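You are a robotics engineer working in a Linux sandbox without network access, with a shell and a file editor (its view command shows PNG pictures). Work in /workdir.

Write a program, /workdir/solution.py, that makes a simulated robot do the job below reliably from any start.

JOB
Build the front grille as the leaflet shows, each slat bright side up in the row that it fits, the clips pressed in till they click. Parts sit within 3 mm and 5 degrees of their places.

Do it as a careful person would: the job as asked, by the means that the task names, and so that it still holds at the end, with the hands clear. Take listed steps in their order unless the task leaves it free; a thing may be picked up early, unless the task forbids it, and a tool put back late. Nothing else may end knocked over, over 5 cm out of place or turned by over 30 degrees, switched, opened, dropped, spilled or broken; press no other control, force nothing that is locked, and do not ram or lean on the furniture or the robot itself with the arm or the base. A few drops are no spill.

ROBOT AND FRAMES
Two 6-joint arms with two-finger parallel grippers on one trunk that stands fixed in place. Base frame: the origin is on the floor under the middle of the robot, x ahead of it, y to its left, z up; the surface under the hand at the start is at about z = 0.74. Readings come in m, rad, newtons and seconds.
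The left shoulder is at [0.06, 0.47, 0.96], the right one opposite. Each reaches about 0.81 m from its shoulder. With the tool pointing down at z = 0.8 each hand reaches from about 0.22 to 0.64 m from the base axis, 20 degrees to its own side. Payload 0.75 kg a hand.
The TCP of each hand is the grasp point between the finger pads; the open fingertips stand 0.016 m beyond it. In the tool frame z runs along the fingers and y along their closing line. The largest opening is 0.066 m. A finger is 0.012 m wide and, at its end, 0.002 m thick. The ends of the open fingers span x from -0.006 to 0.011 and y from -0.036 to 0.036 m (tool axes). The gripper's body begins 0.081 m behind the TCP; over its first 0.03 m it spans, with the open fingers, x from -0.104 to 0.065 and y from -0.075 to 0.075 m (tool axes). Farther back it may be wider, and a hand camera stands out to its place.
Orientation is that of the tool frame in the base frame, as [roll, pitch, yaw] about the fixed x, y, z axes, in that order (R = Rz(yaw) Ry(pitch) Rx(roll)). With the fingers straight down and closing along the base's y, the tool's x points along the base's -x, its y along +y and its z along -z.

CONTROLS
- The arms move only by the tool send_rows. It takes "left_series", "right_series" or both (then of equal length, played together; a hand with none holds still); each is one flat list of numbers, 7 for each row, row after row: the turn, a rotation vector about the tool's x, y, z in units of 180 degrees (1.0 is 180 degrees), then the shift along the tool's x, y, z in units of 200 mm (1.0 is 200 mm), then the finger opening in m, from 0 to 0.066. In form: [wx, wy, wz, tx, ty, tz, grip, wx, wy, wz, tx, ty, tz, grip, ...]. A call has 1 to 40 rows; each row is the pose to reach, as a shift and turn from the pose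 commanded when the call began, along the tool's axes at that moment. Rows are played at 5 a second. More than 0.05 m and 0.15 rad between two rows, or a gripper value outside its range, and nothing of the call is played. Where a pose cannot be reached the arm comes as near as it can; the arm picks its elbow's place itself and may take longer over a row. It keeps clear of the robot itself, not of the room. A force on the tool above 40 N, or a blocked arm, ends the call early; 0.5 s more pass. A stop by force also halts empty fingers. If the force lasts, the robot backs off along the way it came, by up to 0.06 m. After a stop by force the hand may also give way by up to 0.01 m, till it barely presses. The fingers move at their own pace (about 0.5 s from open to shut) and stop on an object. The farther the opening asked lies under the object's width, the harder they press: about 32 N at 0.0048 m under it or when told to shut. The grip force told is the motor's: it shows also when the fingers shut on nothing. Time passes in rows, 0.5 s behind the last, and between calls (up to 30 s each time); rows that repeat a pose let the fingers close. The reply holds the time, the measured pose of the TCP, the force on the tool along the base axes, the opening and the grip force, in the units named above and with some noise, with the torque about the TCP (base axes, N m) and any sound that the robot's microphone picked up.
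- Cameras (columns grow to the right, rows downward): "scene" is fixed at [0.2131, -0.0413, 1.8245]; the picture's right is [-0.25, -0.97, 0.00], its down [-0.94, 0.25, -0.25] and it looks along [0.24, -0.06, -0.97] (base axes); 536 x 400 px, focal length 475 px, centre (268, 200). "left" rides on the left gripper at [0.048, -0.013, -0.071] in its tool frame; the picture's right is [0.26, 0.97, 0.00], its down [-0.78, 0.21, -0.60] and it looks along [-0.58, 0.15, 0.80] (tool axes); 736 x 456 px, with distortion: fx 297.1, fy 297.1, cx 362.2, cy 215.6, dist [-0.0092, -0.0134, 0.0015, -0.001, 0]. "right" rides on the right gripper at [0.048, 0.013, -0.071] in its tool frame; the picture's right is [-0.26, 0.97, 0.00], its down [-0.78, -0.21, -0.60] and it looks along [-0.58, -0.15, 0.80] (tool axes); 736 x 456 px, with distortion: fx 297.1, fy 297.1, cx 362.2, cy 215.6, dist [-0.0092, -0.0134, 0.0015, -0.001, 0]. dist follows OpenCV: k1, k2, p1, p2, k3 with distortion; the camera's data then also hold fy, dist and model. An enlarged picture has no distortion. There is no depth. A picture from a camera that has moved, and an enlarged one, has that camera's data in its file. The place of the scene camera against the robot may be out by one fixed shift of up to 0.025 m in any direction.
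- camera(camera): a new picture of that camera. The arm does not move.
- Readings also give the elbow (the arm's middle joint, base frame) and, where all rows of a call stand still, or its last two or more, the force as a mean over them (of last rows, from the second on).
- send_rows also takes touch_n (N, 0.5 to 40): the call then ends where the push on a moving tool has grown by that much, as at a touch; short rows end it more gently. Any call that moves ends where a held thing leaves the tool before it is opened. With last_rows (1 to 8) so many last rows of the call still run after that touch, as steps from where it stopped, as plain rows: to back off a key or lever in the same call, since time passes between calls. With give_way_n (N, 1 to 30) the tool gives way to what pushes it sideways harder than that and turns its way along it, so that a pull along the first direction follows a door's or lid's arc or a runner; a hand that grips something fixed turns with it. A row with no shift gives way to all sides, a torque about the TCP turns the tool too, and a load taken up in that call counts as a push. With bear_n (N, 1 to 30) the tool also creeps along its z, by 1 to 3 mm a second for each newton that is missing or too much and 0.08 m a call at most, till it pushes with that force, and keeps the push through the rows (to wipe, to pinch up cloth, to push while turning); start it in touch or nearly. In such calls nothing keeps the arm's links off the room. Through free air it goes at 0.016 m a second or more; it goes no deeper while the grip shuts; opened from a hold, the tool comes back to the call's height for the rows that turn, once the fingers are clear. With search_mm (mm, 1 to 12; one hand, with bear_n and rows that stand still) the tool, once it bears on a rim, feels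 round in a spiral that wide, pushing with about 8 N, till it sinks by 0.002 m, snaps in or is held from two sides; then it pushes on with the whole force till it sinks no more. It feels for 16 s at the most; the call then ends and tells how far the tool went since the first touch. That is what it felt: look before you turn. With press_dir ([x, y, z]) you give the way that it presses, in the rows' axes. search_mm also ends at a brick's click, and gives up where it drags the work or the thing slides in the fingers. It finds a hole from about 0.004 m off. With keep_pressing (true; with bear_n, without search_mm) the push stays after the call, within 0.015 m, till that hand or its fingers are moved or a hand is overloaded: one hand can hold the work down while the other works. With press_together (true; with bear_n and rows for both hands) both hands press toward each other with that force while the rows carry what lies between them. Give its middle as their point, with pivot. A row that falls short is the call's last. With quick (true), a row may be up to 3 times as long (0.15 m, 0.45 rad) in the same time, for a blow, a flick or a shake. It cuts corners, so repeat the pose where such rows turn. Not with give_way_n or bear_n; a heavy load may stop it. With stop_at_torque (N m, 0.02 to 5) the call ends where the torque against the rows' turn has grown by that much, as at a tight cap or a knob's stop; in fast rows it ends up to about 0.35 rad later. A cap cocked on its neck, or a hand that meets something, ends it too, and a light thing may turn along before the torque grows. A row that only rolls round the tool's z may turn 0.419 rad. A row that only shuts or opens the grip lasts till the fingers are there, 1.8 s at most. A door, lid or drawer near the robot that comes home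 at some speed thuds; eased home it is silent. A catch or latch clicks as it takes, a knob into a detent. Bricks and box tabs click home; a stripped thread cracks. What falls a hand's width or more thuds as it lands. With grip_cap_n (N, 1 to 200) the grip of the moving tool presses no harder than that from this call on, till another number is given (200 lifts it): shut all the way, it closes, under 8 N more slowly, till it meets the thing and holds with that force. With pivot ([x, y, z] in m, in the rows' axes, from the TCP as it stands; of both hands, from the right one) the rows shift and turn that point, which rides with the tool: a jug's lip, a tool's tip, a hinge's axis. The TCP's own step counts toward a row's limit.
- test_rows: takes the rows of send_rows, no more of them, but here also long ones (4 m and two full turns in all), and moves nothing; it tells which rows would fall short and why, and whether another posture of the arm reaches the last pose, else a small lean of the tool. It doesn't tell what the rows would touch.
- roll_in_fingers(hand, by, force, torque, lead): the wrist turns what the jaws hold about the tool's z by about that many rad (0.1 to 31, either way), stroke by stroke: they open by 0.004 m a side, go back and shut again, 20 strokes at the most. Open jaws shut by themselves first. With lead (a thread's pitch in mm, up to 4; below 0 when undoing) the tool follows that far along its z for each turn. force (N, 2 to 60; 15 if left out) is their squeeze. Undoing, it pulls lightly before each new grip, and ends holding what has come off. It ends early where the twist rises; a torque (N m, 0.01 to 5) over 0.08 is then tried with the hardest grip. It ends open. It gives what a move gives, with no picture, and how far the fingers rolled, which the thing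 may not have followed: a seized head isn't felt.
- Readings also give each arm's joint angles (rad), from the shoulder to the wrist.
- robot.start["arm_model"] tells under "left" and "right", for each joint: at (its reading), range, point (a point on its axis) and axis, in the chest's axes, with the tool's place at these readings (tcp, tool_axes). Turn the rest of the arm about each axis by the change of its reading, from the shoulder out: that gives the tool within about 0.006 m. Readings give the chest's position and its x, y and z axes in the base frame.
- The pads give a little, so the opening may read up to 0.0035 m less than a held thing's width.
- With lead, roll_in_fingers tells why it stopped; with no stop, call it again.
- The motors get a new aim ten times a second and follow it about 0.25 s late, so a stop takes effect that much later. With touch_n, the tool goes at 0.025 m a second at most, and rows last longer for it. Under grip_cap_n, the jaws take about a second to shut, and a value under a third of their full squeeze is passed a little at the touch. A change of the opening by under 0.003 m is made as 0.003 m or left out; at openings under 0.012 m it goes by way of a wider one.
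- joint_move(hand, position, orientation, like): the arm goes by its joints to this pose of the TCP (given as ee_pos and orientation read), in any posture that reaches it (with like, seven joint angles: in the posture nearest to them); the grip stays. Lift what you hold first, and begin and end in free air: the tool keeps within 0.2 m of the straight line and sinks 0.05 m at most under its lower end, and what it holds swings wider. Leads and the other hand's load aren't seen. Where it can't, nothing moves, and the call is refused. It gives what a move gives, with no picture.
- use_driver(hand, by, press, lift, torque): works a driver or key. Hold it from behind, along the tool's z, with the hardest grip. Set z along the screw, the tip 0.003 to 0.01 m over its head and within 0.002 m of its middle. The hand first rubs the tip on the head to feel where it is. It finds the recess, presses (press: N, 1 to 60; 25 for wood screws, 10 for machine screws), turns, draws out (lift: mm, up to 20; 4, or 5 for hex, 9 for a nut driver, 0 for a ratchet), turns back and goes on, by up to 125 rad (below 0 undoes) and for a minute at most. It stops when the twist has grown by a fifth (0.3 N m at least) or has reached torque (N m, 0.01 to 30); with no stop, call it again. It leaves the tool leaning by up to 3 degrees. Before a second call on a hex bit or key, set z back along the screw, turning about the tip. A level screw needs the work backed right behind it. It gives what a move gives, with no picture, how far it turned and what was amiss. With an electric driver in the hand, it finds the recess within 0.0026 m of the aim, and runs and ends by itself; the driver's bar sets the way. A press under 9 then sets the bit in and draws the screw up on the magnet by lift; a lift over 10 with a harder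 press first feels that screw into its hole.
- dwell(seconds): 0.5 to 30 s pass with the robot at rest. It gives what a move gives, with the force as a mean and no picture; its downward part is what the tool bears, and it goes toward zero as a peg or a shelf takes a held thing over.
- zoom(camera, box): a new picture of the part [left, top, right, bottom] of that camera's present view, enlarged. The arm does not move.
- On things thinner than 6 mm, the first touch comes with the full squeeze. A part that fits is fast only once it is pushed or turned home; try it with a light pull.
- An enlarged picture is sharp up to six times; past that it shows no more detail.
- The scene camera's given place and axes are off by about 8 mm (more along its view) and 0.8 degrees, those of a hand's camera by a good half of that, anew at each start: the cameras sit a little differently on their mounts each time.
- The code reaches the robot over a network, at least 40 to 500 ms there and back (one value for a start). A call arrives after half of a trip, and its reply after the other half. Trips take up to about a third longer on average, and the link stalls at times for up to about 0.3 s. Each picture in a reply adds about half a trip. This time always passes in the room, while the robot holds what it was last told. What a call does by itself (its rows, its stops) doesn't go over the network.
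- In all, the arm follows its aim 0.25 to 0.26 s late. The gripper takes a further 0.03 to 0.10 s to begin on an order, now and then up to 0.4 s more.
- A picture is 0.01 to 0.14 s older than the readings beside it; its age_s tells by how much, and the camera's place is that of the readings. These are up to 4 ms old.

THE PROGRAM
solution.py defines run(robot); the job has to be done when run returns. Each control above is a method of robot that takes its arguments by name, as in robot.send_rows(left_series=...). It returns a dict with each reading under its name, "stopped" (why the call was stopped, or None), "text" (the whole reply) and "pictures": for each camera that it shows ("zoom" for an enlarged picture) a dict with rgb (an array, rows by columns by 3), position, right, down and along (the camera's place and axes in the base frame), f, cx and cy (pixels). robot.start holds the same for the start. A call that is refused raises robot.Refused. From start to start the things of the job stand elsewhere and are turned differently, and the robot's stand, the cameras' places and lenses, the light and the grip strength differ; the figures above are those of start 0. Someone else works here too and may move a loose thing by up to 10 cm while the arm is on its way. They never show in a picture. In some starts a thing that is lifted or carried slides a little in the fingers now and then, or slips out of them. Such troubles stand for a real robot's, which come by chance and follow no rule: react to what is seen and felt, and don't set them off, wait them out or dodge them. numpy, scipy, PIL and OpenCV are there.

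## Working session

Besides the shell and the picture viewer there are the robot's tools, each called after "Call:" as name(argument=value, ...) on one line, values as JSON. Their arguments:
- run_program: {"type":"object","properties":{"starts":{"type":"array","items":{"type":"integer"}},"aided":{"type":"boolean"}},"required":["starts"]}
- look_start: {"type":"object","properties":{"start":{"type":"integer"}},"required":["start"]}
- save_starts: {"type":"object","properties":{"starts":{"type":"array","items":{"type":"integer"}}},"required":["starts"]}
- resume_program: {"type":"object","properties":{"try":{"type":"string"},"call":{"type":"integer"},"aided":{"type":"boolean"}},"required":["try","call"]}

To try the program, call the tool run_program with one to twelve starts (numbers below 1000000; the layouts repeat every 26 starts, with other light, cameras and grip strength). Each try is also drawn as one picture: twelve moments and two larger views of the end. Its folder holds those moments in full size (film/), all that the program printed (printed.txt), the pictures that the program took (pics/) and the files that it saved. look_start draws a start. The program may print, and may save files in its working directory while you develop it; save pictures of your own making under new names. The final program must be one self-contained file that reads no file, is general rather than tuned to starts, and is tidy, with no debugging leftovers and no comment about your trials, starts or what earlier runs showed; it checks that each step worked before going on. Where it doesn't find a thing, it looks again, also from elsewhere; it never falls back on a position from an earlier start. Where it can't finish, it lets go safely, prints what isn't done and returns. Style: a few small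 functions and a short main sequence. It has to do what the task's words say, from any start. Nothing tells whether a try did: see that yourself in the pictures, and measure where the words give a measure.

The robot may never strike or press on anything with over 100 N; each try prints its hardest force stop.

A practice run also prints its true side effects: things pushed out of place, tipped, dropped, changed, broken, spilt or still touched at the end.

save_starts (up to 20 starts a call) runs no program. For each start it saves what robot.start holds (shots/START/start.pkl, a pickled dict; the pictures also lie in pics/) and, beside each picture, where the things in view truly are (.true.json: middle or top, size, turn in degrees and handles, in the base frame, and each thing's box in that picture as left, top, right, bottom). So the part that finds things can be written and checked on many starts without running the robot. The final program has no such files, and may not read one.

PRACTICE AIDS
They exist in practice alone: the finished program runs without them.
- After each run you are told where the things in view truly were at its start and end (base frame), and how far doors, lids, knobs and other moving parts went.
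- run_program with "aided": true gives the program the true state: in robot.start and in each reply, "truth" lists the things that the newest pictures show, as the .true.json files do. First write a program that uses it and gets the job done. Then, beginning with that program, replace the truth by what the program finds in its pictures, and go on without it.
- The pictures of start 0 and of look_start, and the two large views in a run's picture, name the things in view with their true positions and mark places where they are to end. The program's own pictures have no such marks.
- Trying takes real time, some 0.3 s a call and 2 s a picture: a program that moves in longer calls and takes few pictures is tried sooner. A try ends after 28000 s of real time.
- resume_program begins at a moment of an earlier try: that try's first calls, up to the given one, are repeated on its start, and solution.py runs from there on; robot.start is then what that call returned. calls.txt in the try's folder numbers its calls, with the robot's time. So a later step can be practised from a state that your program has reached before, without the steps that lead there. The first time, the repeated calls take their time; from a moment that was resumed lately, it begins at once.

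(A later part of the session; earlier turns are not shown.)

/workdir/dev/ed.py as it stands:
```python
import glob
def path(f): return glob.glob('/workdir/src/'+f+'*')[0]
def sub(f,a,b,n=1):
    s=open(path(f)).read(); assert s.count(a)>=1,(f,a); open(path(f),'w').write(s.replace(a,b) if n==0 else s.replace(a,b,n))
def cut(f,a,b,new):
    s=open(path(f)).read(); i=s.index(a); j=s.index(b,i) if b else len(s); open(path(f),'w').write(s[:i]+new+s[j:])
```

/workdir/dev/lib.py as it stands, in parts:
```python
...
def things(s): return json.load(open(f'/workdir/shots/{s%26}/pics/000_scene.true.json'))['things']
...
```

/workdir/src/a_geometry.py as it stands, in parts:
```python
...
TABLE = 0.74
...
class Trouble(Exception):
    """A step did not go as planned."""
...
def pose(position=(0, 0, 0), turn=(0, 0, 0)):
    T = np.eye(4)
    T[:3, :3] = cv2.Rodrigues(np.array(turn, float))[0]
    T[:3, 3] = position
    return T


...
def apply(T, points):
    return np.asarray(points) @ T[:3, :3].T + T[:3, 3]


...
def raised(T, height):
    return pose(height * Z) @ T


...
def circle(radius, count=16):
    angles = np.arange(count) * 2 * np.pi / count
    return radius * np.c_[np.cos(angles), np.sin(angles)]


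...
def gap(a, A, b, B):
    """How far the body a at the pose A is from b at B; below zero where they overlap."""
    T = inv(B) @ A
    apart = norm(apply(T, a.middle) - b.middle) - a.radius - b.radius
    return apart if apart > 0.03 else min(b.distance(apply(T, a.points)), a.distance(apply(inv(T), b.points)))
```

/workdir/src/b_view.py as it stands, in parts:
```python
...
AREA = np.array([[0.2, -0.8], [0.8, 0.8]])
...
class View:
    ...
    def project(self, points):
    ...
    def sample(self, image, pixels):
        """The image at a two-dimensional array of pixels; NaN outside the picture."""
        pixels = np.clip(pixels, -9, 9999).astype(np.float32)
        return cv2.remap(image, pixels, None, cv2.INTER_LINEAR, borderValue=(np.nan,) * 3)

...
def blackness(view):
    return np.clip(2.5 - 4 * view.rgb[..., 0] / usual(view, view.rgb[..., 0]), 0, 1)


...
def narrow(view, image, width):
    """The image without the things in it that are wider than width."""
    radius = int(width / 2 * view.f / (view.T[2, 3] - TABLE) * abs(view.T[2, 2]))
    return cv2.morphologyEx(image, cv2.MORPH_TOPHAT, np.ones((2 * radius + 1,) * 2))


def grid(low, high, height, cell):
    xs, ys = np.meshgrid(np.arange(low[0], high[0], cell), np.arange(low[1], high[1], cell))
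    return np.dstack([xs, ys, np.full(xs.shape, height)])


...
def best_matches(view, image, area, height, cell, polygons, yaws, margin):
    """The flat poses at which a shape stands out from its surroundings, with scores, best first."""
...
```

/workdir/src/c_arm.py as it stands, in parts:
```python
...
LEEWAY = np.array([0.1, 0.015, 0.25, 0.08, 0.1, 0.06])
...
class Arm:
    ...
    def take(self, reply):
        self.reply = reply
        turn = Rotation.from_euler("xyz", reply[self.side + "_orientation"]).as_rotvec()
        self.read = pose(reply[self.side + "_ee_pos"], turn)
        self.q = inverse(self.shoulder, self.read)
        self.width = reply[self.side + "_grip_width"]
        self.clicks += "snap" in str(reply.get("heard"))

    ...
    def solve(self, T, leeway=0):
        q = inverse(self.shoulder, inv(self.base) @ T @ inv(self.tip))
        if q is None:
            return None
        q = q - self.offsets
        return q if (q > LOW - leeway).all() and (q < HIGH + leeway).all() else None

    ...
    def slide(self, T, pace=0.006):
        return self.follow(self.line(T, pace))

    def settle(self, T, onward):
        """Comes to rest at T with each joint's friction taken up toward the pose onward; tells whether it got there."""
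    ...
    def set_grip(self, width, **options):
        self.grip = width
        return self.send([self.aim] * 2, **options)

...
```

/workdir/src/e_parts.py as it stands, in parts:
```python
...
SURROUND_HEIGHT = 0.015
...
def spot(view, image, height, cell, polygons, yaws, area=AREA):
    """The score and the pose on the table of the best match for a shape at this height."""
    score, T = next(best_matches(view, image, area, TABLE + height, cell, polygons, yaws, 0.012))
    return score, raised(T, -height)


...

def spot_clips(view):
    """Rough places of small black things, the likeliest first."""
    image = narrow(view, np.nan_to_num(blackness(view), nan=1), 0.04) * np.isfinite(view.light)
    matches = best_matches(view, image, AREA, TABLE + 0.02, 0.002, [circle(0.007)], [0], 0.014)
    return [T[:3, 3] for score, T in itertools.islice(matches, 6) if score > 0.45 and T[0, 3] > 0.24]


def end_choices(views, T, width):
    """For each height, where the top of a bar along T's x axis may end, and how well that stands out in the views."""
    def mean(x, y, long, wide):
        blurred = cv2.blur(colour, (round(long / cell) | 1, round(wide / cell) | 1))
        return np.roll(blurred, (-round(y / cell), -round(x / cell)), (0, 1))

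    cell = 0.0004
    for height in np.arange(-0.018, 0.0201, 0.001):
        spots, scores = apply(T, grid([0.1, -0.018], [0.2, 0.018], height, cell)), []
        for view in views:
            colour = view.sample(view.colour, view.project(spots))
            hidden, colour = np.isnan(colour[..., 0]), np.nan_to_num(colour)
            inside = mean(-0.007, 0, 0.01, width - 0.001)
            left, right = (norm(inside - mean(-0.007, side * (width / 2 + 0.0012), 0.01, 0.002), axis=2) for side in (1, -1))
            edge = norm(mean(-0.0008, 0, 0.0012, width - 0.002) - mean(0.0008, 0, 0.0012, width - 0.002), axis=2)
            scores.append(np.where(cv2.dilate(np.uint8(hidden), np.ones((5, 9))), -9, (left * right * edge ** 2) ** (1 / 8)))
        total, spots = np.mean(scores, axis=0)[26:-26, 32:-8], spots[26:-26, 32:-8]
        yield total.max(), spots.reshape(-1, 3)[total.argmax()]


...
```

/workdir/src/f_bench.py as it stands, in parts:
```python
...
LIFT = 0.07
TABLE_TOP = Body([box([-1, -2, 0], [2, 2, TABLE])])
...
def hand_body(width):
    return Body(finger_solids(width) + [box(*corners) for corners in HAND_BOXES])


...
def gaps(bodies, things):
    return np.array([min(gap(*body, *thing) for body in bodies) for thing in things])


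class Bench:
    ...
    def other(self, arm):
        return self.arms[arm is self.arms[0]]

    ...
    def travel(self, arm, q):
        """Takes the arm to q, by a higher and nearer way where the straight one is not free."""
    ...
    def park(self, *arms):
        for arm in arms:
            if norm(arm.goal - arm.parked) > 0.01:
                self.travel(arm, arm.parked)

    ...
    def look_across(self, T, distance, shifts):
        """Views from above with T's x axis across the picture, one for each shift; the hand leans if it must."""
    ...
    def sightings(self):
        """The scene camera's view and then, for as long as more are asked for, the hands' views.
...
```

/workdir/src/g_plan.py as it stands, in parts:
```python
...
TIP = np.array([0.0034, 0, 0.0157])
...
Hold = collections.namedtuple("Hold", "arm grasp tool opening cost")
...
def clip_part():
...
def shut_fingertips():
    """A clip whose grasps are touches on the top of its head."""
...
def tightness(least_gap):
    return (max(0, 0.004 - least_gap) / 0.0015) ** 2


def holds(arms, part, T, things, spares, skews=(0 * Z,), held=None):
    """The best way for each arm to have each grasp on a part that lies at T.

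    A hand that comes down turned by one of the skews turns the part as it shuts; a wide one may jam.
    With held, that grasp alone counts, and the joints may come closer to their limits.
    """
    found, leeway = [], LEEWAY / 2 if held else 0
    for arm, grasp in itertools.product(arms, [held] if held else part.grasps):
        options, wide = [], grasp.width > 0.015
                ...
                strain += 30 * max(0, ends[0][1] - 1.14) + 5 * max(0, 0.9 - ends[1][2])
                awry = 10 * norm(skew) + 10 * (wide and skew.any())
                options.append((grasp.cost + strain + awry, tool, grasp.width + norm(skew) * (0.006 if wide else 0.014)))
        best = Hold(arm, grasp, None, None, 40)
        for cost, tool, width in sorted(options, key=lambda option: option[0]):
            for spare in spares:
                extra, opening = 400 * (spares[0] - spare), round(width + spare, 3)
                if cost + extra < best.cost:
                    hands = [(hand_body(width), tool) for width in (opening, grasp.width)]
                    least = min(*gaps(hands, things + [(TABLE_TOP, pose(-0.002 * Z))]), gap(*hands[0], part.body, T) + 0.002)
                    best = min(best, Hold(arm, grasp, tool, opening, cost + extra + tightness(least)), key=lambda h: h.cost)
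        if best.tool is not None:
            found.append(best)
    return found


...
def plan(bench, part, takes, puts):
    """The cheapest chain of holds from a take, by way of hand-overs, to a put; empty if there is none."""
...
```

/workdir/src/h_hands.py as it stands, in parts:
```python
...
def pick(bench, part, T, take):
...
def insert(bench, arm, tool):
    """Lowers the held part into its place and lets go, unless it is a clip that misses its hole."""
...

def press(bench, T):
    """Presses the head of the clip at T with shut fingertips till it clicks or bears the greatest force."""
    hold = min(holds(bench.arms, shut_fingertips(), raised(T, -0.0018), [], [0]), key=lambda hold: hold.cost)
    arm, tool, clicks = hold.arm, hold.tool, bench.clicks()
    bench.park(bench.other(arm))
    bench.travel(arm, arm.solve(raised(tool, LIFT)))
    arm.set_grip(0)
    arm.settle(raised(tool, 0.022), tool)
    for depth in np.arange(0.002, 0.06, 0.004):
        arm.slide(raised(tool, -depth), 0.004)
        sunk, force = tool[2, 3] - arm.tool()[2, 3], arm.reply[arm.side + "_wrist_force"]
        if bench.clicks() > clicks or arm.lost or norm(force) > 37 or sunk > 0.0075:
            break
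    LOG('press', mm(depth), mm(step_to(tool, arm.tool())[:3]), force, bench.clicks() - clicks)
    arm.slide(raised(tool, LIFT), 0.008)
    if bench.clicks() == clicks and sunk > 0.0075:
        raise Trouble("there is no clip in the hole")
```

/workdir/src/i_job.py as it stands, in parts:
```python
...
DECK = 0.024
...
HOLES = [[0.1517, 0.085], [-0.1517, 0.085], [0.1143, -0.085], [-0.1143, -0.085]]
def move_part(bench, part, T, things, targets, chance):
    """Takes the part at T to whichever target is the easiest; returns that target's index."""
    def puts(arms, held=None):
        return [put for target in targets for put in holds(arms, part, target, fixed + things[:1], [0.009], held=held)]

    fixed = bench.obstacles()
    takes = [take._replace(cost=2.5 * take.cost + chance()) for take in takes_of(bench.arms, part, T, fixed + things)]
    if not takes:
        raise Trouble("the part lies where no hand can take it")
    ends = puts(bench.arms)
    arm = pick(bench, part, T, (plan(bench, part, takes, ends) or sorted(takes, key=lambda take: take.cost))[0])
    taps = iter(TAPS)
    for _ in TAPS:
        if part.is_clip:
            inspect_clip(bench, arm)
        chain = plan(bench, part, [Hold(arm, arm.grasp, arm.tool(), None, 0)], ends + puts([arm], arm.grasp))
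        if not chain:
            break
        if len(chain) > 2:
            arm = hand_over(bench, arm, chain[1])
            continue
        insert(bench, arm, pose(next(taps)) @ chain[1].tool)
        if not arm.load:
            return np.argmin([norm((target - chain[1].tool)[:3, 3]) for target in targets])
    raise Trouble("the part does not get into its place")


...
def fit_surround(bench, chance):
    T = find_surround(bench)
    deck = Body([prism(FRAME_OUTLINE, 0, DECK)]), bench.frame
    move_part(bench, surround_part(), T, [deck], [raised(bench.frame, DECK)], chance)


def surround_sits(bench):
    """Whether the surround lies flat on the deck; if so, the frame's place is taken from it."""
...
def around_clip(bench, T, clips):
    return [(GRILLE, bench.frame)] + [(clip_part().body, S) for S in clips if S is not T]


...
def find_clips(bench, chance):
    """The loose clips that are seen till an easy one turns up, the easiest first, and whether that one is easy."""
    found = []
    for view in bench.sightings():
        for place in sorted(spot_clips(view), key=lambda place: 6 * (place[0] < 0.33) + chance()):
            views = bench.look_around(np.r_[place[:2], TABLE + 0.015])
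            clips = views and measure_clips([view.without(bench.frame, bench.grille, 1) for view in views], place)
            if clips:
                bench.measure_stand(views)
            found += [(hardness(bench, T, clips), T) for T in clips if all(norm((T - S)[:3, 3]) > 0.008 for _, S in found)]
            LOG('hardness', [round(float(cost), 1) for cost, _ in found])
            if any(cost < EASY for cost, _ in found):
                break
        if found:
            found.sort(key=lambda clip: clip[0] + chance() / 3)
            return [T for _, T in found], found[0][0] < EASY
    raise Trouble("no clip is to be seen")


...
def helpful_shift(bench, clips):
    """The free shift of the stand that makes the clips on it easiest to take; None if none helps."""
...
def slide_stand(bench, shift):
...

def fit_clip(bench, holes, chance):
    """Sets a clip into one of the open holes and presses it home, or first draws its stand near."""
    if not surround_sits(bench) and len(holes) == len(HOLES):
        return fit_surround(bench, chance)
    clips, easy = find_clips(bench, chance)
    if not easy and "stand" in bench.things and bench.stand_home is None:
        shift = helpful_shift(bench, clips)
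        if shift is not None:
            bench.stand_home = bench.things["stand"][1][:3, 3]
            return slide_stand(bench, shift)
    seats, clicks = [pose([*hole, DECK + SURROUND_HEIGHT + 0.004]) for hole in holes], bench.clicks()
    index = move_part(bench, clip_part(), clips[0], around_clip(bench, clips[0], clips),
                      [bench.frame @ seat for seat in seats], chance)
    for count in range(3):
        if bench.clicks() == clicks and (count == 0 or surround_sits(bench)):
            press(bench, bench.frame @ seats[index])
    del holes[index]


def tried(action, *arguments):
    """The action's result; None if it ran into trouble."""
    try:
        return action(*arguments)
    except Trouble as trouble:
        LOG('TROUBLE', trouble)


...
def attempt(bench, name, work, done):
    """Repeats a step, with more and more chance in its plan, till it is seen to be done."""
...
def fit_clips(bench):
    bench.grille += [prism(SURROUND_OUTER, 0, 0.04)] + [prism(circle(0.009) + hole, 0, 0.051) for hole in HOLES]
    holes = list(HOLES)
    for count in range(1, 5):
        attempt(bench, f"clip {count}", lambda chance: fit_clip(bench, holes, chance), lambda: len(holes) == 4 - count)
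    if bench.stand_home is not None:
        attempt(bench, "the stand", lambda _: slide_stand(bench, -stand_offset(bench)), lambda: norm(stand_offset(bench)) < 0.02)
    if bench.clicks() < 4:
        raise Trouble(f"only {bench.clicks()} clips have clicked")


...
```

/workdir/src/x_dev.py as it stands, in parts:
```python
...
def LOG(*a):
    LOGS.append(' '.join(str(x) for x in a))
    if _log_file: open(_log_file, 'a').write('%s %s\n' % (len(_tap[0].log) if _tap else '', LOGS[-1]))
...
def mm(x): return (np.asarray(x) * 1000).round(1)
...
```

View /workdir/tmp/m.png

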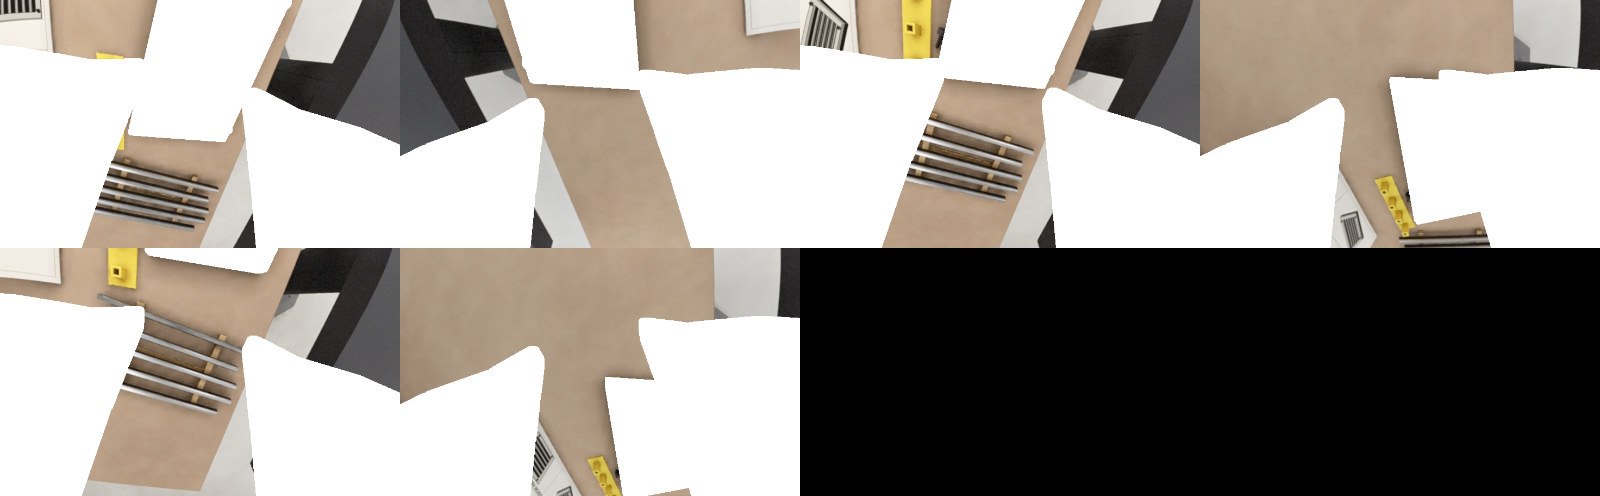

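```bash
cd /workdir; python3 - <<'E'
import sys; sys.path.insert(0,'dev')
from ed import *
sub('g_','''                    hands = [(hand_body(width), tool) for width in (opening, grasp.width)]
                    least = min(*gaps(hands, things + [(TABLE_TOP, pose(-0.002 * Z))]), gap(*hands[0], part.body, T) + 0.002)
                    best = min(best, Hold(arm, grasp, tool, opening, cost + extra + tightness(least)), key=lambda h: h.cost)
''','''                    hold = Hold(arm, grasp, tool, opening, cost + extra)
                    best = min(best, hold._replace(cost=hold.cost + crowding(part, T, hold, things)), key=lambda h: h.cost)
''')
sub('g_','''def holds(''','''def crowding(part, T, hold, things):
    """The cost of how close the hand comes to the things, and its open fingers to the part at T."""
    hands = [(hand_body(width), hold.tool) for width in (hold.opening, hold.grasp.width)]
    return tightness(min(*gaps(hands, things + [(TABLE_TOP, pose(-0.002 * Z))]), gap(*hands[0], part.body, T) + 0.002))


def eased(part, T, hold, things):
    """The hold, shifted a little away from what it comes close to."""
    options = [((norm(shift) / 0.002) ** 2, hold._replace(tool=pose(shift) @ hold.tool))
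               for shift in grid([-0.002] * 2, [0.0025] * 2, 0, 0.001).reshape(-1, 3)]
    return min(options, key=lambda option: option[0] + crowding(part, T, option[1], things))[1]


def holds(''')
sub('i_','''    arm = pick(bench, part, T, (plan(bench, part, takes, ends) or sorted(takes, key=lambda take: take.cost))[0])
''','''    take = (plan(bench, part, takes, ends) or sorted(takes, key=lambda take: take.cost))[0]
    arm = pick(bench, part, T, eased(part, T, take, fixed + things) if part.is_clip else take)
''')
cut('h_','def press',None,'''def press(bench, T):
    """Presses the head of the clip at T with shut fingertips till it clicks or bears the greatest force."""
    hold = min(holds(bench.arms, shut_fingertips(), T, [], [0]), key=lambda hold: hold.cost, default=None)
    if hold is None:
        raise Trouble("the clip is out of reach")
    arm, tool, clicks, steer = hold.arm, hold.tool, bench.clicks(), 0 * Z
    bench.park(bench.other(arm))
    bench.travel(arm, arm.solve(raised(tool, LIFT)))
    arm.set_grip(0)
    arm.settle(raised(tool, 0.022), tool)
    for depth in np.arange(0.002, 0.06, 0.004):
        aim = pose(steer - depth * Z) @ tool
        if arm.solve(aim, LEEWAY) is None:
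            break
        arm.slide(aim, 0.004)
        drift, force = apply(arm.tool(), TIP) - apply(tool, TIP), arm.reply[arm.side + "_wrist_force"]
        if bench.clicks() > clicks or arm.lost or norm(force) > 37 or norm(drift) > 0.0085:
            break
        steer = steer - 1.5 * (drift - drift.clip(-0.001, 0.001)) * [1, 1, 0]
    LOG('press', mm(depth), mm(drift), force, mm(steer[:2]), tool[:3, 2].round(1), bench.clicks() - clicks)
    arm.slide(raised(tool, LIFT), 0.008)
''')
cut('i_','def fit_clip(','def tried','''def clip_seat(bench, hole, height):
    return bench.frame @ pose([*hole, DECK + SURROUND_HEIGHT + height])


def fit_clip(bench, holes, chance):
    """Sets a clip into one of the open holes, or first draws its stand near."""
    if not surround_sits(bench) and len(holes) == len(HOLES):
        return fit_surround(bench, chance)
    clips, easy = find_clips(bench, chance)
    if not easy and "stand" in bench.things and bench.stand_home is None:
        shift = helpful_shift(bench, clips)
        if shift is not None:
            bench.stand_home = bench.things["stand"][1][:3, 3]
            return slide_stand(bench, shift)
    seats = [clip_seat(bench, hole, 0.004) for hole in holes]
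    index = move_part(bench, clip_part(), clips[0], around_clip(bench, clips[0], clips), seats, chance)
    holes.insert(0, holes.pop(index))


def has_clip(bench, hole):
    """Whether a clip's dark head covers the hole."""
    def light(view, points):
        return view.sample(view.light, view.project(apply(seat, np.insert(points, 2, 0, axis=1)))[None])

    seat, head, rail = clip_seat(bench, hole, 0.002), circle(0.0065), circle(0.004) - [0.028 * np.sign(hole[0]), 0]
    views = bench.look_across(seat, 0.2, [np.eye(4)])
    LOG('head', [round(float(np.percentile(light(view, head), 70) / np.median(light(view, rail))), 2) for view in views])
    return any(np.percentile(light(view, head), 70) < 0.7 * np.median(light(view, rail)) for view in views)


def clip_sits(bench, holes, clicks):
    """Whether a clip stands in one of the open holes; if so, it is pressed till there is one more click."""
    for _ in range(4):
        surround_sits(bench)
        hole = next((hole for hole in holes if has_clip(bench, hole)), None)
        if hole is None:
            return False
        if bench.clicks() == clicks:
            press(bench, clip_seat(bench, hole, 0.0022))
        if bench.clicks() > clicks:
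            break
    holes.remove(hole)
    return True


''')
sub('i_','''        attempt(bench, f"clip {count}", lambda chance: fit_clip(bench, holes, chance), lambda: len(holes) == 4 - count)''',
'''        clicks = bench.clicks()
        attempt(bench, f"clip {count}", lambda chance: fit_clip(bench, holes, chance), lambda: clip_sits(bench, holes, clicks))''')
cut('e_','def spot_clips','def end_choices','''def spot_clips(view):
    """Rough places of small black things: those that stand free, then those next to what is blanked out."""
    for blank in (1, 0):
        image = narrow(view, np.nan_to_num(blackness(view), nan=blank), 0.04) * np.isfinite(view.light)
        matches = best_matches(view, image, AREA, TABLE + 0.02, 0.002, [circle(0.007)], [0], 0.014)
        yield from ((T[:3, 3], not blank) for score, T in itertools.islice(matches, 6) if score > 0.45 and T[0, 3] > 0.24)


''')
sub('i_','''    found = []
    for view in bench.sightings():
        for place in sorted(spot_clips(view), key=lambda place: 6 * (place[0] < 0.33) + chance()):
''','''    found, visited = [], []
    for view in bench.sightings():
        for place, _ in sorted(spot_clips(view), key=lambda spot: 6 * (spot[0][0] < 0.33) + 4 * spot[1] + chance()):
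            if any(norm(place - other) < 0.025 for other in visited):
                continue
            visited.append(place)
''')
E
sed -n '/^def find_clips/,/^def stand_hold/p' src/i_job.py; grep -n "press" dev/sm.py
```

```text
def find_clips(bench, chance):
    """The loose clips that are seen till an easy one turns up, the easiest first, and whether that one is easy."""
    found, visited = [], []
    for view in bench.sightings():
        for place, _ in sorted(spot_clips(view), key=lambda spot: 6 * (spot[0][0] < 0.33) + 4 * spot[1] + chance()):
            if any(norm(place - other) < 0.025 for other in visited):
                continue
            visited.append(place)
            views = bench.look_around(np.r_[place[:2], TABLE + 0.015])
            clips = views and measure_clips([view.without(bench.frame, bench.grille, 1) for view in views], place)
            if clips:
                bench.measure_stand(views)
            found += [(hardness(bench, T, clips), T) for T in clips if all(norm((T - S)[:3, 3]) > 0.008 for _, S in found)]
            LOG('hardness', [round(float(cost), 1) for cost, _ in found])
            if any(cost < EASY for cost, _ in found):
                break
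        if found:
            found.sort(key=lambda clip: clip[0] + chance() / 3)
            return [T for _, T in found], found[0][0] < EASY
    raise Trouble("no clip is to be seen")


def stand_hold(bench, shift):
19:        elif w[1].startswith('press'): out.append('click' if w[1].strip().endswith('1') else 'NOCLICK')
```

```bash
cd /workdir && ls && cat mk.sh && wc src/* && cat src/a_geometry.py src/b_view.py src/c_arm.py
```

```text
dev
mk.sh
old
pics
runs
shots
solution.py
src
start0
tmp
#!/bin/bash
cd /workdir/src; cat [a-w]_*.py x_dev.py x_$1.py > ../solution.py; python3 -c "import ast;ast.parse(open('../solution.py').read())"
   127    496   3909 src/a_geometry.py
   176   1049   8317 src/b_view.py
   190   1176   9075 src/c_arm.py
   173    973   7915 src/d_calibrate.py
   204   1476  11438 src/e_parts.py
   225   1432  12085 src/f_bench.py
   172   1217   8950 src/g_plan.py
   185    987   8536 src/h_hands.py
   314   1773  14178 src/i_job.py
    15     48    528 src/x_clips.py
    32    221   1895 src/x_dev.py
     8     30    292 src/x_full.py
    12    126   1029 src/x_hand.py
    17    135   1187 src/x_jam.py
    15     79    725 src/x_look.py
    50    286   2922 src/x_noise.py
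    24    270   1727 src/x_rep.py
    22    127   1205 src/x_res.py
     4     15    193 src/x_scene.py
     8     34    386 src/x_side.py
    52    431   3842 src/x_slat.py
    69    698   5833 src/x_sur.py
    34    314   2520 src/x_survey.py
    14     88    802 src/x_wig.py
  2142  13481 109489 total
"""Builds the front grille: five slats, the surround and four push clips.

The arms calibrate themselves on the frame's honeycomb. Parts are found with the scene
camera, measured with the hand cameras, and looked at again after every step.
Poses are 4x4 matrices; lengths are in metres.
"""
import collections
import contextlib
import copy
import functools
import heapq
import itertools

import cv2
import numpy as np
from numpy.linalg import inv, norm
from scipy.optimize import least_squares
from scipy.spatial import ConvexHull, cKDTree
from scipy.spatial.transform import Rotation

TABLE = 0.74
X, Y, Z = np.eye(3)


class Trouble(Exception):
    """A step did not go as planned."""


# ---------------------------------------------------------------- geometry

def pose(position=(0, 0, 0), turn=(0, 0, 0)):
    T = np.eye(4)
    T[:3, :3] = cv2.Rodrigues(np.array(turn, float))[0]
    T[:3, 3] = position
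    return T


def turned(axis, degrees):
    return pose(turn=np.multiply(axis, np.radians(degrees)))


def turn_of(T):
    return cv2.Rodrigues(np.ascontiguousarray(T[:3, :3]))[0].ravel()


def apply(T, points):
    return np.asarray(points) @ T[:3, :3].T + T[:3, 3]


def stepped(T, step):
    """T shifted by step[:3] and turned about its own origin by step[3:], in world axes."""
    return pose(T[:3, 3] + step[:3], step[3:]) @ pose(-T[:3, 3]) @ T


def step_to(A, B):
    return np.r_[B[:3, 3] - A[:3, 3], turn_of(B @ inv(A))]


def raised(T, height):
    return pose(height * Z) @ T


def unit(vector):
    return vector / norm(vector, axis=-1, keepdims=True)


def axes_along(position, way):
    """The pose whose x axis points that way and whose y axis is level."""
    T, level = pose(position), unit(np.cross(Z, way))
    T[:3, :3] = np.c_[unit(way), level, np.cross(unit(way), level)]
    return T


def yaw_of(T):
    return np.arctan2(T[1, 0], T[0, 0])


def prism(corners, low, high):
    return np.array([[x, y, z] for z in (low, high) for x, y in corners])


def rectangle(half_x, half_y):
    return np.array([[1, 1], [-1, 1], [-1, -1], [1, -1]]) * [half_x, half_y]


def box(low, high):
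    return np.array(list(itertools.product(*zip(low, high))), float)


def circle(radius, count=16):
    angles = np.arange(count) * 2 * np.pi / count
    return radius * np.c_[np.cos(angles), np.sin(angles)]


def along(starts, ends, spacing):
    """Evenly spaced points on segments, and each point's direction."""
    points, ways = [], []
    for a, b in zip(starts, ends):
        count = max(1, round(norm(b - a) / spacing))
        points.append(a + np.outer((np.arange(count) + 0.5) / count, b - a))
        ways.append(np.tile(unit(b - a), (count, 1)))
    return np.vstack(points), np.vstack(ways)


class Body:
    """Convex solids, each given by its corners."""

    def __init__(self, solids):
        self.solids = solids
        hulls = [ConvexHull(corners) for corners in solids]
        self.planes = [np.unique(hull.equations.round(7), axis=0) for hull in hulls]
        edges = [hull.points[sorted(pair)] for hull in hulls for face in hull.simplices
                 for pair in itertools.combinations(face, 2)]
        points = [np.linspace(a, b, 2 + min(20, int(norm(b - a) / 0.006))) for a, b in edges]
        self.points = np.unique(np.vstack(points).round(6), axis=0)
        self.middle = (self.points.min(axis=0) + self.points.max(axis=0)) / 2
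        self.radius = norm(self.points - self.middle, axis=1).max()

    def distance(self, points):
        return min((planes[:, :3] @ points.T + planes[:, 3:]).max(axis=0).min() for planes in self.planes)


def gap(a, A, b, B):
    """How far the body a at the pose A is from b at B; below zero where they overlap."""
    T = inv(B) @ A
    apart = norm(apply(T, a.middle) - b.middle) - a.radius - b.radius
    return apart if apart > 0.03 else min(b.distance(apply(T, a.points)), a.distance(apply(inv(T), b.points)))
# ---------------------------------------------------------------- pictures

AREA = np.array([[0.2, -0.8], [0.8, 0.8]])


def camera_pose(picture):
    u, _, v = np.linalg.svd(np.c_[picture["right"], picture["down"], picture["along"]])
    T = pose(picture["position"])
    T[:3, :3] = u @ v
    return T


class View:
    """A picture with the corrected pose of its camera."""

    def __init__(self, picture, T):
        self.T, self.f = T, picture["f"]
        self.centre = np.array([picture["cx"], picture["cy"]]) - 0.5
        self.dist = picture.get("dist", np.zeros(5))
        self.rgb = cv2.GaussianBlur(picture["rgb"].astype(np.float32), (0, 0), 0.6)
        self.light = self.rgb.mean(axis=2)
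        self.warmth = self.rgb[..., 0] - self.rgb[..., 2]

    def project(self, points):
        x, y, z = np.moveaxis(apply(inv(self.T), points), -1, 0)
        z = np.maximum(z, 1e-6)
        x, y = x / z, y / z
        k1, k2, p1, p2, _ = self.dist
        r2 = np.minimum(x * x + y * y, 3)
        k = 1 + k1 * r2 + k2 * r2 * r2
        bent = [x * k + 2 * p1 * x * y + p2 * (r2 + 2 * x * x),
                y * k + 2 * p2 * x * y + p1 * (r2 + 2 * y * y)]
        return np.stack(bent, axis=-1) * self.f + self.centre

    def sample(self, image, pixels):
        """The image at a two-dimensional array of pixels; NaN outside the picture."""
        pixels = np.clip(pixels, -9, 9999).astype(np.float32)
        return cv2.remap(image, pixels, None, cv2.INTER_LINEAR, borderValue=(np.nan,) * 3)

    def without(self, T, solids, margin, keep=False):
        """A copy in which convex solids at T are blanked out, but for the pixels to keep."""
        mask = np.zeros(self.light.shape, np.uint8)
        for corners in solids:
            points = apply(T, along(*silhouette(self, T, [corners]), 0.002)[0])
            pixels = self.project(points[apply(inv(self.T), points)[:, 2] > 0.004])
            if len(pixels):
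                cv2.fillConvexPoly(mask, cv2.convexHull(np.int32(pixels)), 1)
        mask = cv2.dilate(mask, np.ones((2 * margin + 1,) * 2)) > keep
        view = copy.copy(self)
        view.rgb = np.where(mask[..., None], np.float32(np.nan), self.rgb)
        view.light, view.warmth = view.rgb.mean(axis=2), view.rgb[..., 0] - view.rgb[..., 2]
        return view


def changes(view, earlier):
    """The pixels in which two pictures of a fixed camera differ."""
    ratio = cv2.GaussianBlur(np.log((view.light + 15) / (earlier.light + 15)), (0, 0), 1.5)
    return cv2.dilate(np.uint8(abs(ratio - np.median(ratio)) > 0.2), np.ones((3, 3)))


def usual(view, image):
    """The image's value on the bare table."""
    top = view.sample(np.dstack([image, view.warmth / (view.light + 20)]), view.project(grid(*AREA, TABLE, 0.005)))
    return np.median(top[..., 0][top[..., 1] > 0.12])


def greyness(view):
    """One on metal, paper and black plastic; zero on the table."""
    return np.nan_to_num(np.clip(1.5 - 2 * view.warmth / usual(view, view.warmth), 0, 1))


def blackness(view):
    return np.clip(2.5 - 4 * view.rgb[..., 0] / usual(view, view.rgb[..., 0]), 0, 1)


def yellowness(view):
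    return np.nan_to_num(view.warmth / (view.rgb[..., 0] + 20))


def narrow(view, image, width):
    """The image without the things in it that are wider than width."""
    radius = int(width / 2 * view.f / (view.T[2, 3] - TABLE) * abs(view.T[2, 2]))
    return cv2.morphologyEx(image, cv2.MORPH_TOPHAT, np.ones((2 * radius + 1,) * 2))


def grid(low, high, height, cell):
    xs, ys = np.meshgrid(np.arange(low[0], high[0], cell), np.arange(low[1], high[1], cell))
    return np.dstack([xs, ys, np.full(xs.shape, height)])


def silhouette(view, T, solids):
    """The outlines of convex solids as segments that have the outside on their left."""
    starts, ends = [], []
    for corners in solids:
        seen = apply(inv(view.T) @ T, corners)
        flat = (seen[:, :2] / np.maximum(seen[:, 2:], 0.005)).astype(np.float32)
        hull = cv2.convexHull(flat, returnPoints=False).ravel()
        starts += list(corners[hull])
        ends += list(corners[np.roll(hull, -1)])
    return starts, ends


def find_edges(view, image, points, ways, reach):
    """Where the image rises most steeply outward, near each point of an outline."""
    pixels = view.project(points)
    ahead = unit(view.project(points + 1e-4 * ways) - pixels + 1e-9)
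    outward = ahead[:, ::-1] * [1, -1]
    offsets = np.arange(-reach - 1, reach + 1.1, 0.5)
    lines = pixels[:, None] + offsets[:, None] * outward[:, None]
    profile = sum(view.sample(image, lines + k * ahead[:, None]) for k in (-1, 0, 1)) / 3
    rise = np.nan_to_num(profile[:, 4:] - profile[:, :-4])
    peak = np.clip(rise.argmax(axis=1), 1, rise.shape[1] - 2)
    before, best, after = (rise[np.arange(len(peak)), peak + k] for k in (-1, 0, 1))
    fine = np.clip(0.25 * (after - before) / np.maximum(2 * best - before - after, 1e-6), -0.5, 0.5)
    return pixels + (offsets[peak + 2] + fine)[:, None] * outward, outward, best


def fit_outline(T, views, outline, image_of, spread, reaches, spacing=0.004):
    """Refines the pose T until outline(view, T) lies on the edges in the pictures.

    spread is the uncertainty of T in its own axes. Returns the pose and the share of the
    visible outline that is borne out.
    """
    step, spread = np.zeros(6), np.asarray(spread, float) + 1e-9
    images = [image_of(view) for view in views]

    def at(step):
        return T @ pose(step[:3] * spread[:3], step[3:] * spread[3:])

    def misses(step):
        return np.concatenate([((view.project(apply(at(step), points)) - found) * outward).sum(axis=1)
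                               for view, points, found, outward in matches])

    for reach in reaches:
        matches, visible, now = [], 0, at(step)
        for view, image in zip(views, images):
            points, ways = along(*outline(view, now), spacing)
            seen = np.isfinite(view.sample(image, view.project(apply(now, points))[None])[0])
            found, outward, rise = find_edges(view, image, apply(now, points), ways @ now[:3, :3].T, reach)
            good = seen & (rise > max(4, 0.35 * np.percentile(rise, 90)))
            matches.append((view, points[good], found[good], outward[good]))
            visible += seen.sum()
        step = least_squares(lambda s: np.r_[misses(s), s], step, loss="cauchy",
                             f_scale=max(0.7, reach / 5)).x
    return at(step), (np.abs(misses(step)) < 1.2).sum() / max(visible, 12)


def shows(view, T, solids):
    """Whether the view leaves little doubt against grey solids being at T."""
    cores = [apply(T, (corners + corners.mean(axis=0)) / 2) for corners in solids]
    tops = np.vstack([core[core[:, 2] > core[:, 2].mean()] for core in cores])
    grey = view.sample(greyness(view) + 0 * view.light, view.project(tops)[None])
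    return (grey < 0.5).sum() <= 0.3 * np.isfinite(grey).sum()


def best_matches(view, image, area, height, cell, polygons, yaws, margin):
    """The flat poses at which a shape stands out from its surroundings, with scores, best first."""
    def stamp(canvas, T, corner):
        corners = [np.int32(16 * (p @ T[:2, :2].T + T[:2, 3] - corner) / cell) for p in polygons]
        for polygon in corners:
            cv2.fillPoly(canvas, [polygon], 1, shift=4)
        return canvas, cv2.dilate(canvas, np.ones((2 * round(margin / cell) + 1,) * 2))

    top = np.nan_to_num(view.sample(image, view.project(grid(*area, height, cell))))
    radius = int((max(norm(p, axis=1).max() for p in polygons) + margin) / cell) + 2
    best, best_yaw = np.full(top.shape, -1.0), np.zeros(top.shape)
    for yaw in yaws:
        shape, wider = stamp(np.zeros((2 * radius + 1,) * 2, np.uint8), turned(Z, yaw), -radius * cell)
        kernel = shape / shape.sum() - (wider - shape) / (wider - shape).sum()
        score = cv2.filter2D(top, -1, kernel, borderType=cv2.BORDER_CONSTANT)
        best_yaw[score > best], best = yaw, np.maximum(best, score)
    while True:
        row, column = np.unravel_index(best.argmax(), best.shape)
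        T = pose([*(area[0] + cell * np.array([column, row])), height]) @ turned(Z, best_yaw[row, column])
        yield best[row, column], T
        best[stamp(np.zeros(top.shape, np.uint8), T, area[0])[1] > 0] = best[row, column] = -1
# ---------------------------------------------------------------- arms

UPPER_ARM, FOREARM, HAND = np.array([0.05955, 0, 0.3]), 0.3, 0.199744
LOW = np.array([-2.0, -1.7, 0.5, -2.9, 0.25, -2.95])
HIGH = np.array([2.0, 1.2, 2.3, 2.9, 1.9, 2.95])
LEEWAY = np.array([0.1, 0.015, 0.25, 0.08, 0.1, 0.06])
DOWN = turned(Y, 180)
OPEN, SHUT = 0.066, 0.003
FINGER = np.array([[15.7, -1.5, 8.3, 2.2], [-10, -10.7, 13.5, 13.3],
                   [-30, -18, 22, 24], [-74, -33, 34, 31]]) / 1000
FINGER_SIDE = np.array([[-1.5, 15.7], [8.3, 15.7], [17.3, -30], [7.8, -30], [2.1, -1.6], [-8.4, -30], [-18.9, -30]]) / 1000


def finger_solids(width):
    """Each finger as convex pieces between its cross-sections (z, x from, x to, thickness)."""
    rings = [[[x, width / 2 + y, z] for x in (near, far) for y in (0, thick)] for z, near, far, thick in FINGER]
    return [np.array(a + b) * [1, side, 1] for a, b in zip(rings, rings[1:]) for side in (1, -1)]


def forward(shoulder, q):
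    T = pose(shoulder, q[0] * Z) @ pose(turn=q[1] * Y) @ pose(UPPER_ARM, (q[2] - np.pi / 2) * Y)
    T = T @ pose(FOREARM * X, q[3] * X) @ pose(turn=q[4] * Y) @ pose(turn=q[5] * X)
    return T @ pose(HAND * X, np.pi / 2 * Y)


def inverse(shoulder, T):
    """Joint angles with the elbow up and the wrist bent down; None if out of reach."""
    x, y, z = T[:3, 3] - HAND * T[:3, 2] - shoulder
    upper, span, kink = norm(UPPER_ARM), norm([x, y, z]), np.arctan2(UPPER_ARM[0], UPPER_ARM[2])
    if not 0.1 < span < upper + FOREARM - 1e-5:
        return None
    lift = np.arccos((upper ** 2 + span ** 2 - FOREARM ** 2) / (2 * upper * span))
    bend = np.arccos((upper ** 2 + FOREARM ** 2 - span ** 2) / (2 * upper * FOREARM))
    q = [np.arctan2(y, x), np.arctan2(np.hypot(x, y), z) - lift - kink, np.pi - bend + kink]
    M = pose(turn=(np.pi / 2 - q[1] - q[2]) * Y) @ pose(turn=-q[0] * Z) @ T
    wrist = [np.arctan2(M[1, 2], -M[2, 2]), np.arccos(M[0, 2]), np.arctan2(M[0, 1], -M[0, 0])]
    return np.array(q + wrist)


class Arm:
    """One arm. Poses are true ones; joint angles are those that the motors read."""

    def __init__(self, robot, side):
        self.robot, self.side = robot, side
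        self.shoulder = np.array([0.06, 0.47 if side == "left" else -0.47, 0.96])
        self.base, self.offsets, self.tip = np.eye(4), np.zeros(6), np.eye(4)
        self.clicks = 0
        self.take(robot.start)
        self.given_mount = inv(self.read) @ camera_pose(robot.start["pictures"][side])
        self.mount = self.given_mount
        self.grip, self.load, self.grasp = OPEN, None, None
        self.way, self.error = np.zeros(6), np.zeros(6)
        self.parked = np.array([1.5 * np.sign(self.shoulder[1]), 0.3, 1.2, 0, 1.5, 0])
        self.aim, self.goal, self.lost = None, self.q, True

    def take(self, reply):
        self.reply = reply
        turn = Rotation.from_euler("xyz", reply[self.side + "_orientation"]).as_rotvec()
        self.read = pose(reply[self.side + "_ee_pos"], turn)
        self.q = inverse(self.shoulder, self.read)
        self.width = reply[self.side + "_grip_width"]
        self.clicks += "snap" in str(reply.get("heard"))

    def tool(self, q=None):
        return self.base @ forward(self.shoulder, (self.q if q is None else q) + self.offsets) @ self.tip

    def solve(self, T, leeway=0):
        q = inverse(self.shoulder, inv(self.base) @ T @ inv(self.tip))
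        if q is None:
            return None
        q = q - self.offsets
        return q if (q > LOW - leeway).all() and (q < HIGH + leeway).all() else None

    def command(self, q):
        """The pose to command so that sag and friction leave the joints at q."""
        reach = norm((forward(self.shoulder, q)[:3, 3] - self.shoulder)[:2])
        sag = np.array([0, 0.038, 0.019, 0, 0.004, 0]) * reach
        friction = np.array([0.005, 0.026 * reach, 0.007, 0.002, 0.003, 0.004])
        return forward(self.shoulder, q - sag + friction * self.way - self.error)

    def jump(self, q):
        """Goes to q by the joints, which also makes the commanded pose known."""
        self.way, self.error = np.zeros(6), np.zeros(6)
        aim, mirror = self.command(q), -1 if self.side == "left" else 1
        self.take(self.robot.joint_move(
            hand=self.side, position=aim[:3, 3].tolist(),
            orientation=Rotation.from_matrix(aim[:3, :3]).as_euler("xyz").tolist(),
            like=(np.insert(q, 2, 0) * [mirror, 1, 1, 1, mirror, 1, mirror]).tolist()))
        self.aim, self.goal, self.lost = aim, q, False

    def send(self, aims, **options):
        """Plays commanded poses; tells whether all of them were played."""
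        rows, last = [], self.aim
        for aim in aims:
            step = step_to(last, aim)
            count = int(max(norm(step[:3]) / 0.048, norm(step[3:]) / 0.145)) + 1
            rows += [stepped(last, step * (k + 1) / count) for k in range(count)]
            last = aim
        for first in range(0, len(rows), 40):
            moves = [inv(self.aim) @ row for row in rows[first:first + 40]]
            series = [[*turn_of(move) / np.pi, *move[:3, 3] / 0.2, self.grip] for move in moves]
            self.take(self.robot.send_rows(**{self.side + "_series": np.ravel(series).tolist()},
                                           **options))
            self.aim = self.aim @ moves[-1]
            if self.reply["stopped"]:
                self.aim, self.goal, self.lost = self.read, self.q, True
                return False
        return True

    def follow(self, path, rest=None, **options):
        aims = []
        for q in path:
            self.way = np.clip(self.way + (q - self.goal) / 0.002, -1, 1)
            self.goal = q
            aims.append(self.command(q))
        if rest is not None:
            aims.append(aims[-1])
            self.way = rest
        return self.send(aims + [self.command(self.goal)], **options)

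    def swing(self, a, b, pace=0.04):
        """Rows of joint angles from a to b that start and end gently."""
        probes = [self.tool(a + (b - a) * t) for t in np.linspace(0, 1, 9)]
        steps = np.array([step_to(A, B) for A, B in zip(probes, probes[1:])])
        size = np.maximum(norm(steps[:, :3], axis=1), 0.3 * norm(steps[:, 3:], axis=1)).max()
        count = int(8 * size / pace) + 1
        shares = np.cumsum([0.5] + [1] * (count - 1) + [0.5]) / count
        return [a + (b - a) * share for share in shares]

    def line(self, B, pace):
        """Rows of joint angles for a straight move."""
        A = self.tool(self.goal)
        step = step_to(A, B)
        count = int(max(norm(step[:3]), 0.2 * norm(step[3:])) / pace) + 1
        path = [self.solve(stepped(A, step * (k + 1) / count), LEEWAY) for k in range(count)]
        if any(q is None for q in path):
            raise Trouble("a straight move is out of reach")
        return path

    def slide(self, T, pace=0.006):
        return self.follow(self.line(T, pace))

    def settle(self, T, onward):
        """Comes to rest at T with each joint's friction taken up toward the pose onward; tells whether it got there."""
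        q, beyond = self.solve(T, LEEWAY), self.solve(onward, LEEWAY)
        if q is None or beyond is None:
            raise Trouble("a pose is out of reach")
        run_up = np.sign(beyond - q) * [0.010, 0.016, 0.012, 0.012, 0.012, 0.016]
        for count in (1, 2, 3):
            if not self.follow([q - run_up * share for share in (1, 1, 0.7, 0.4, 0.15, 0)], np.clip((beyond - q) / 0.008, -1, 1)):
                return False
            self.error = self.error + (self.q - q) / count
        LOG('settle', mm(step_to(self.tool(), T)))
        return True

    def close_in(self, target, way):
        """Comes to target() by a smooth move along way, anew if it ends a little off; returns how far off it is."""
        shift = np.zeros(3)
        for count in range(4):
            start = pose(shift - way) @ target()
            if not (self.slide(start) and self.settle(start, pose(way) @ start) and self.slide(pose(shift) @ target(), 0.005)):
                return np.inf
            miss = step_to(self.tool(), target())[:3]
            weighed = norm(miss @ target()[:3, :3] * [1, 0.5, 1])
            LOG('miss', mm(miss), mm(weighed))
            if not 0.0017 + 0.0005 * count < weighed < 0.008:
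                break
            shift += np.clip(0.6 * miss, -0.0015, 0.0015)
        return weighed

    def rest(self):
        self.send([self.aim] * 2)

    def set_grip(self, width, **options):
        self.grip = width
        return self.send([self.aim] * 2, **options)

    def look(self, window=None):
        if window is None:
            picture = self.robot.camera(camera=self.side)["pictures"][self.side]
        else:
            picture = self.robot.zoom(camera=self.side, box=list(window))["pictures"]["zoom"]
        view = View(picture, self.tool() @ self.mount)
        view.q, view.width = self.q, self.width
        return view

    def unfingered(self, view):
        return view.without(view.T @ inv(self.mount), finger_solids(view.width), 5)
```

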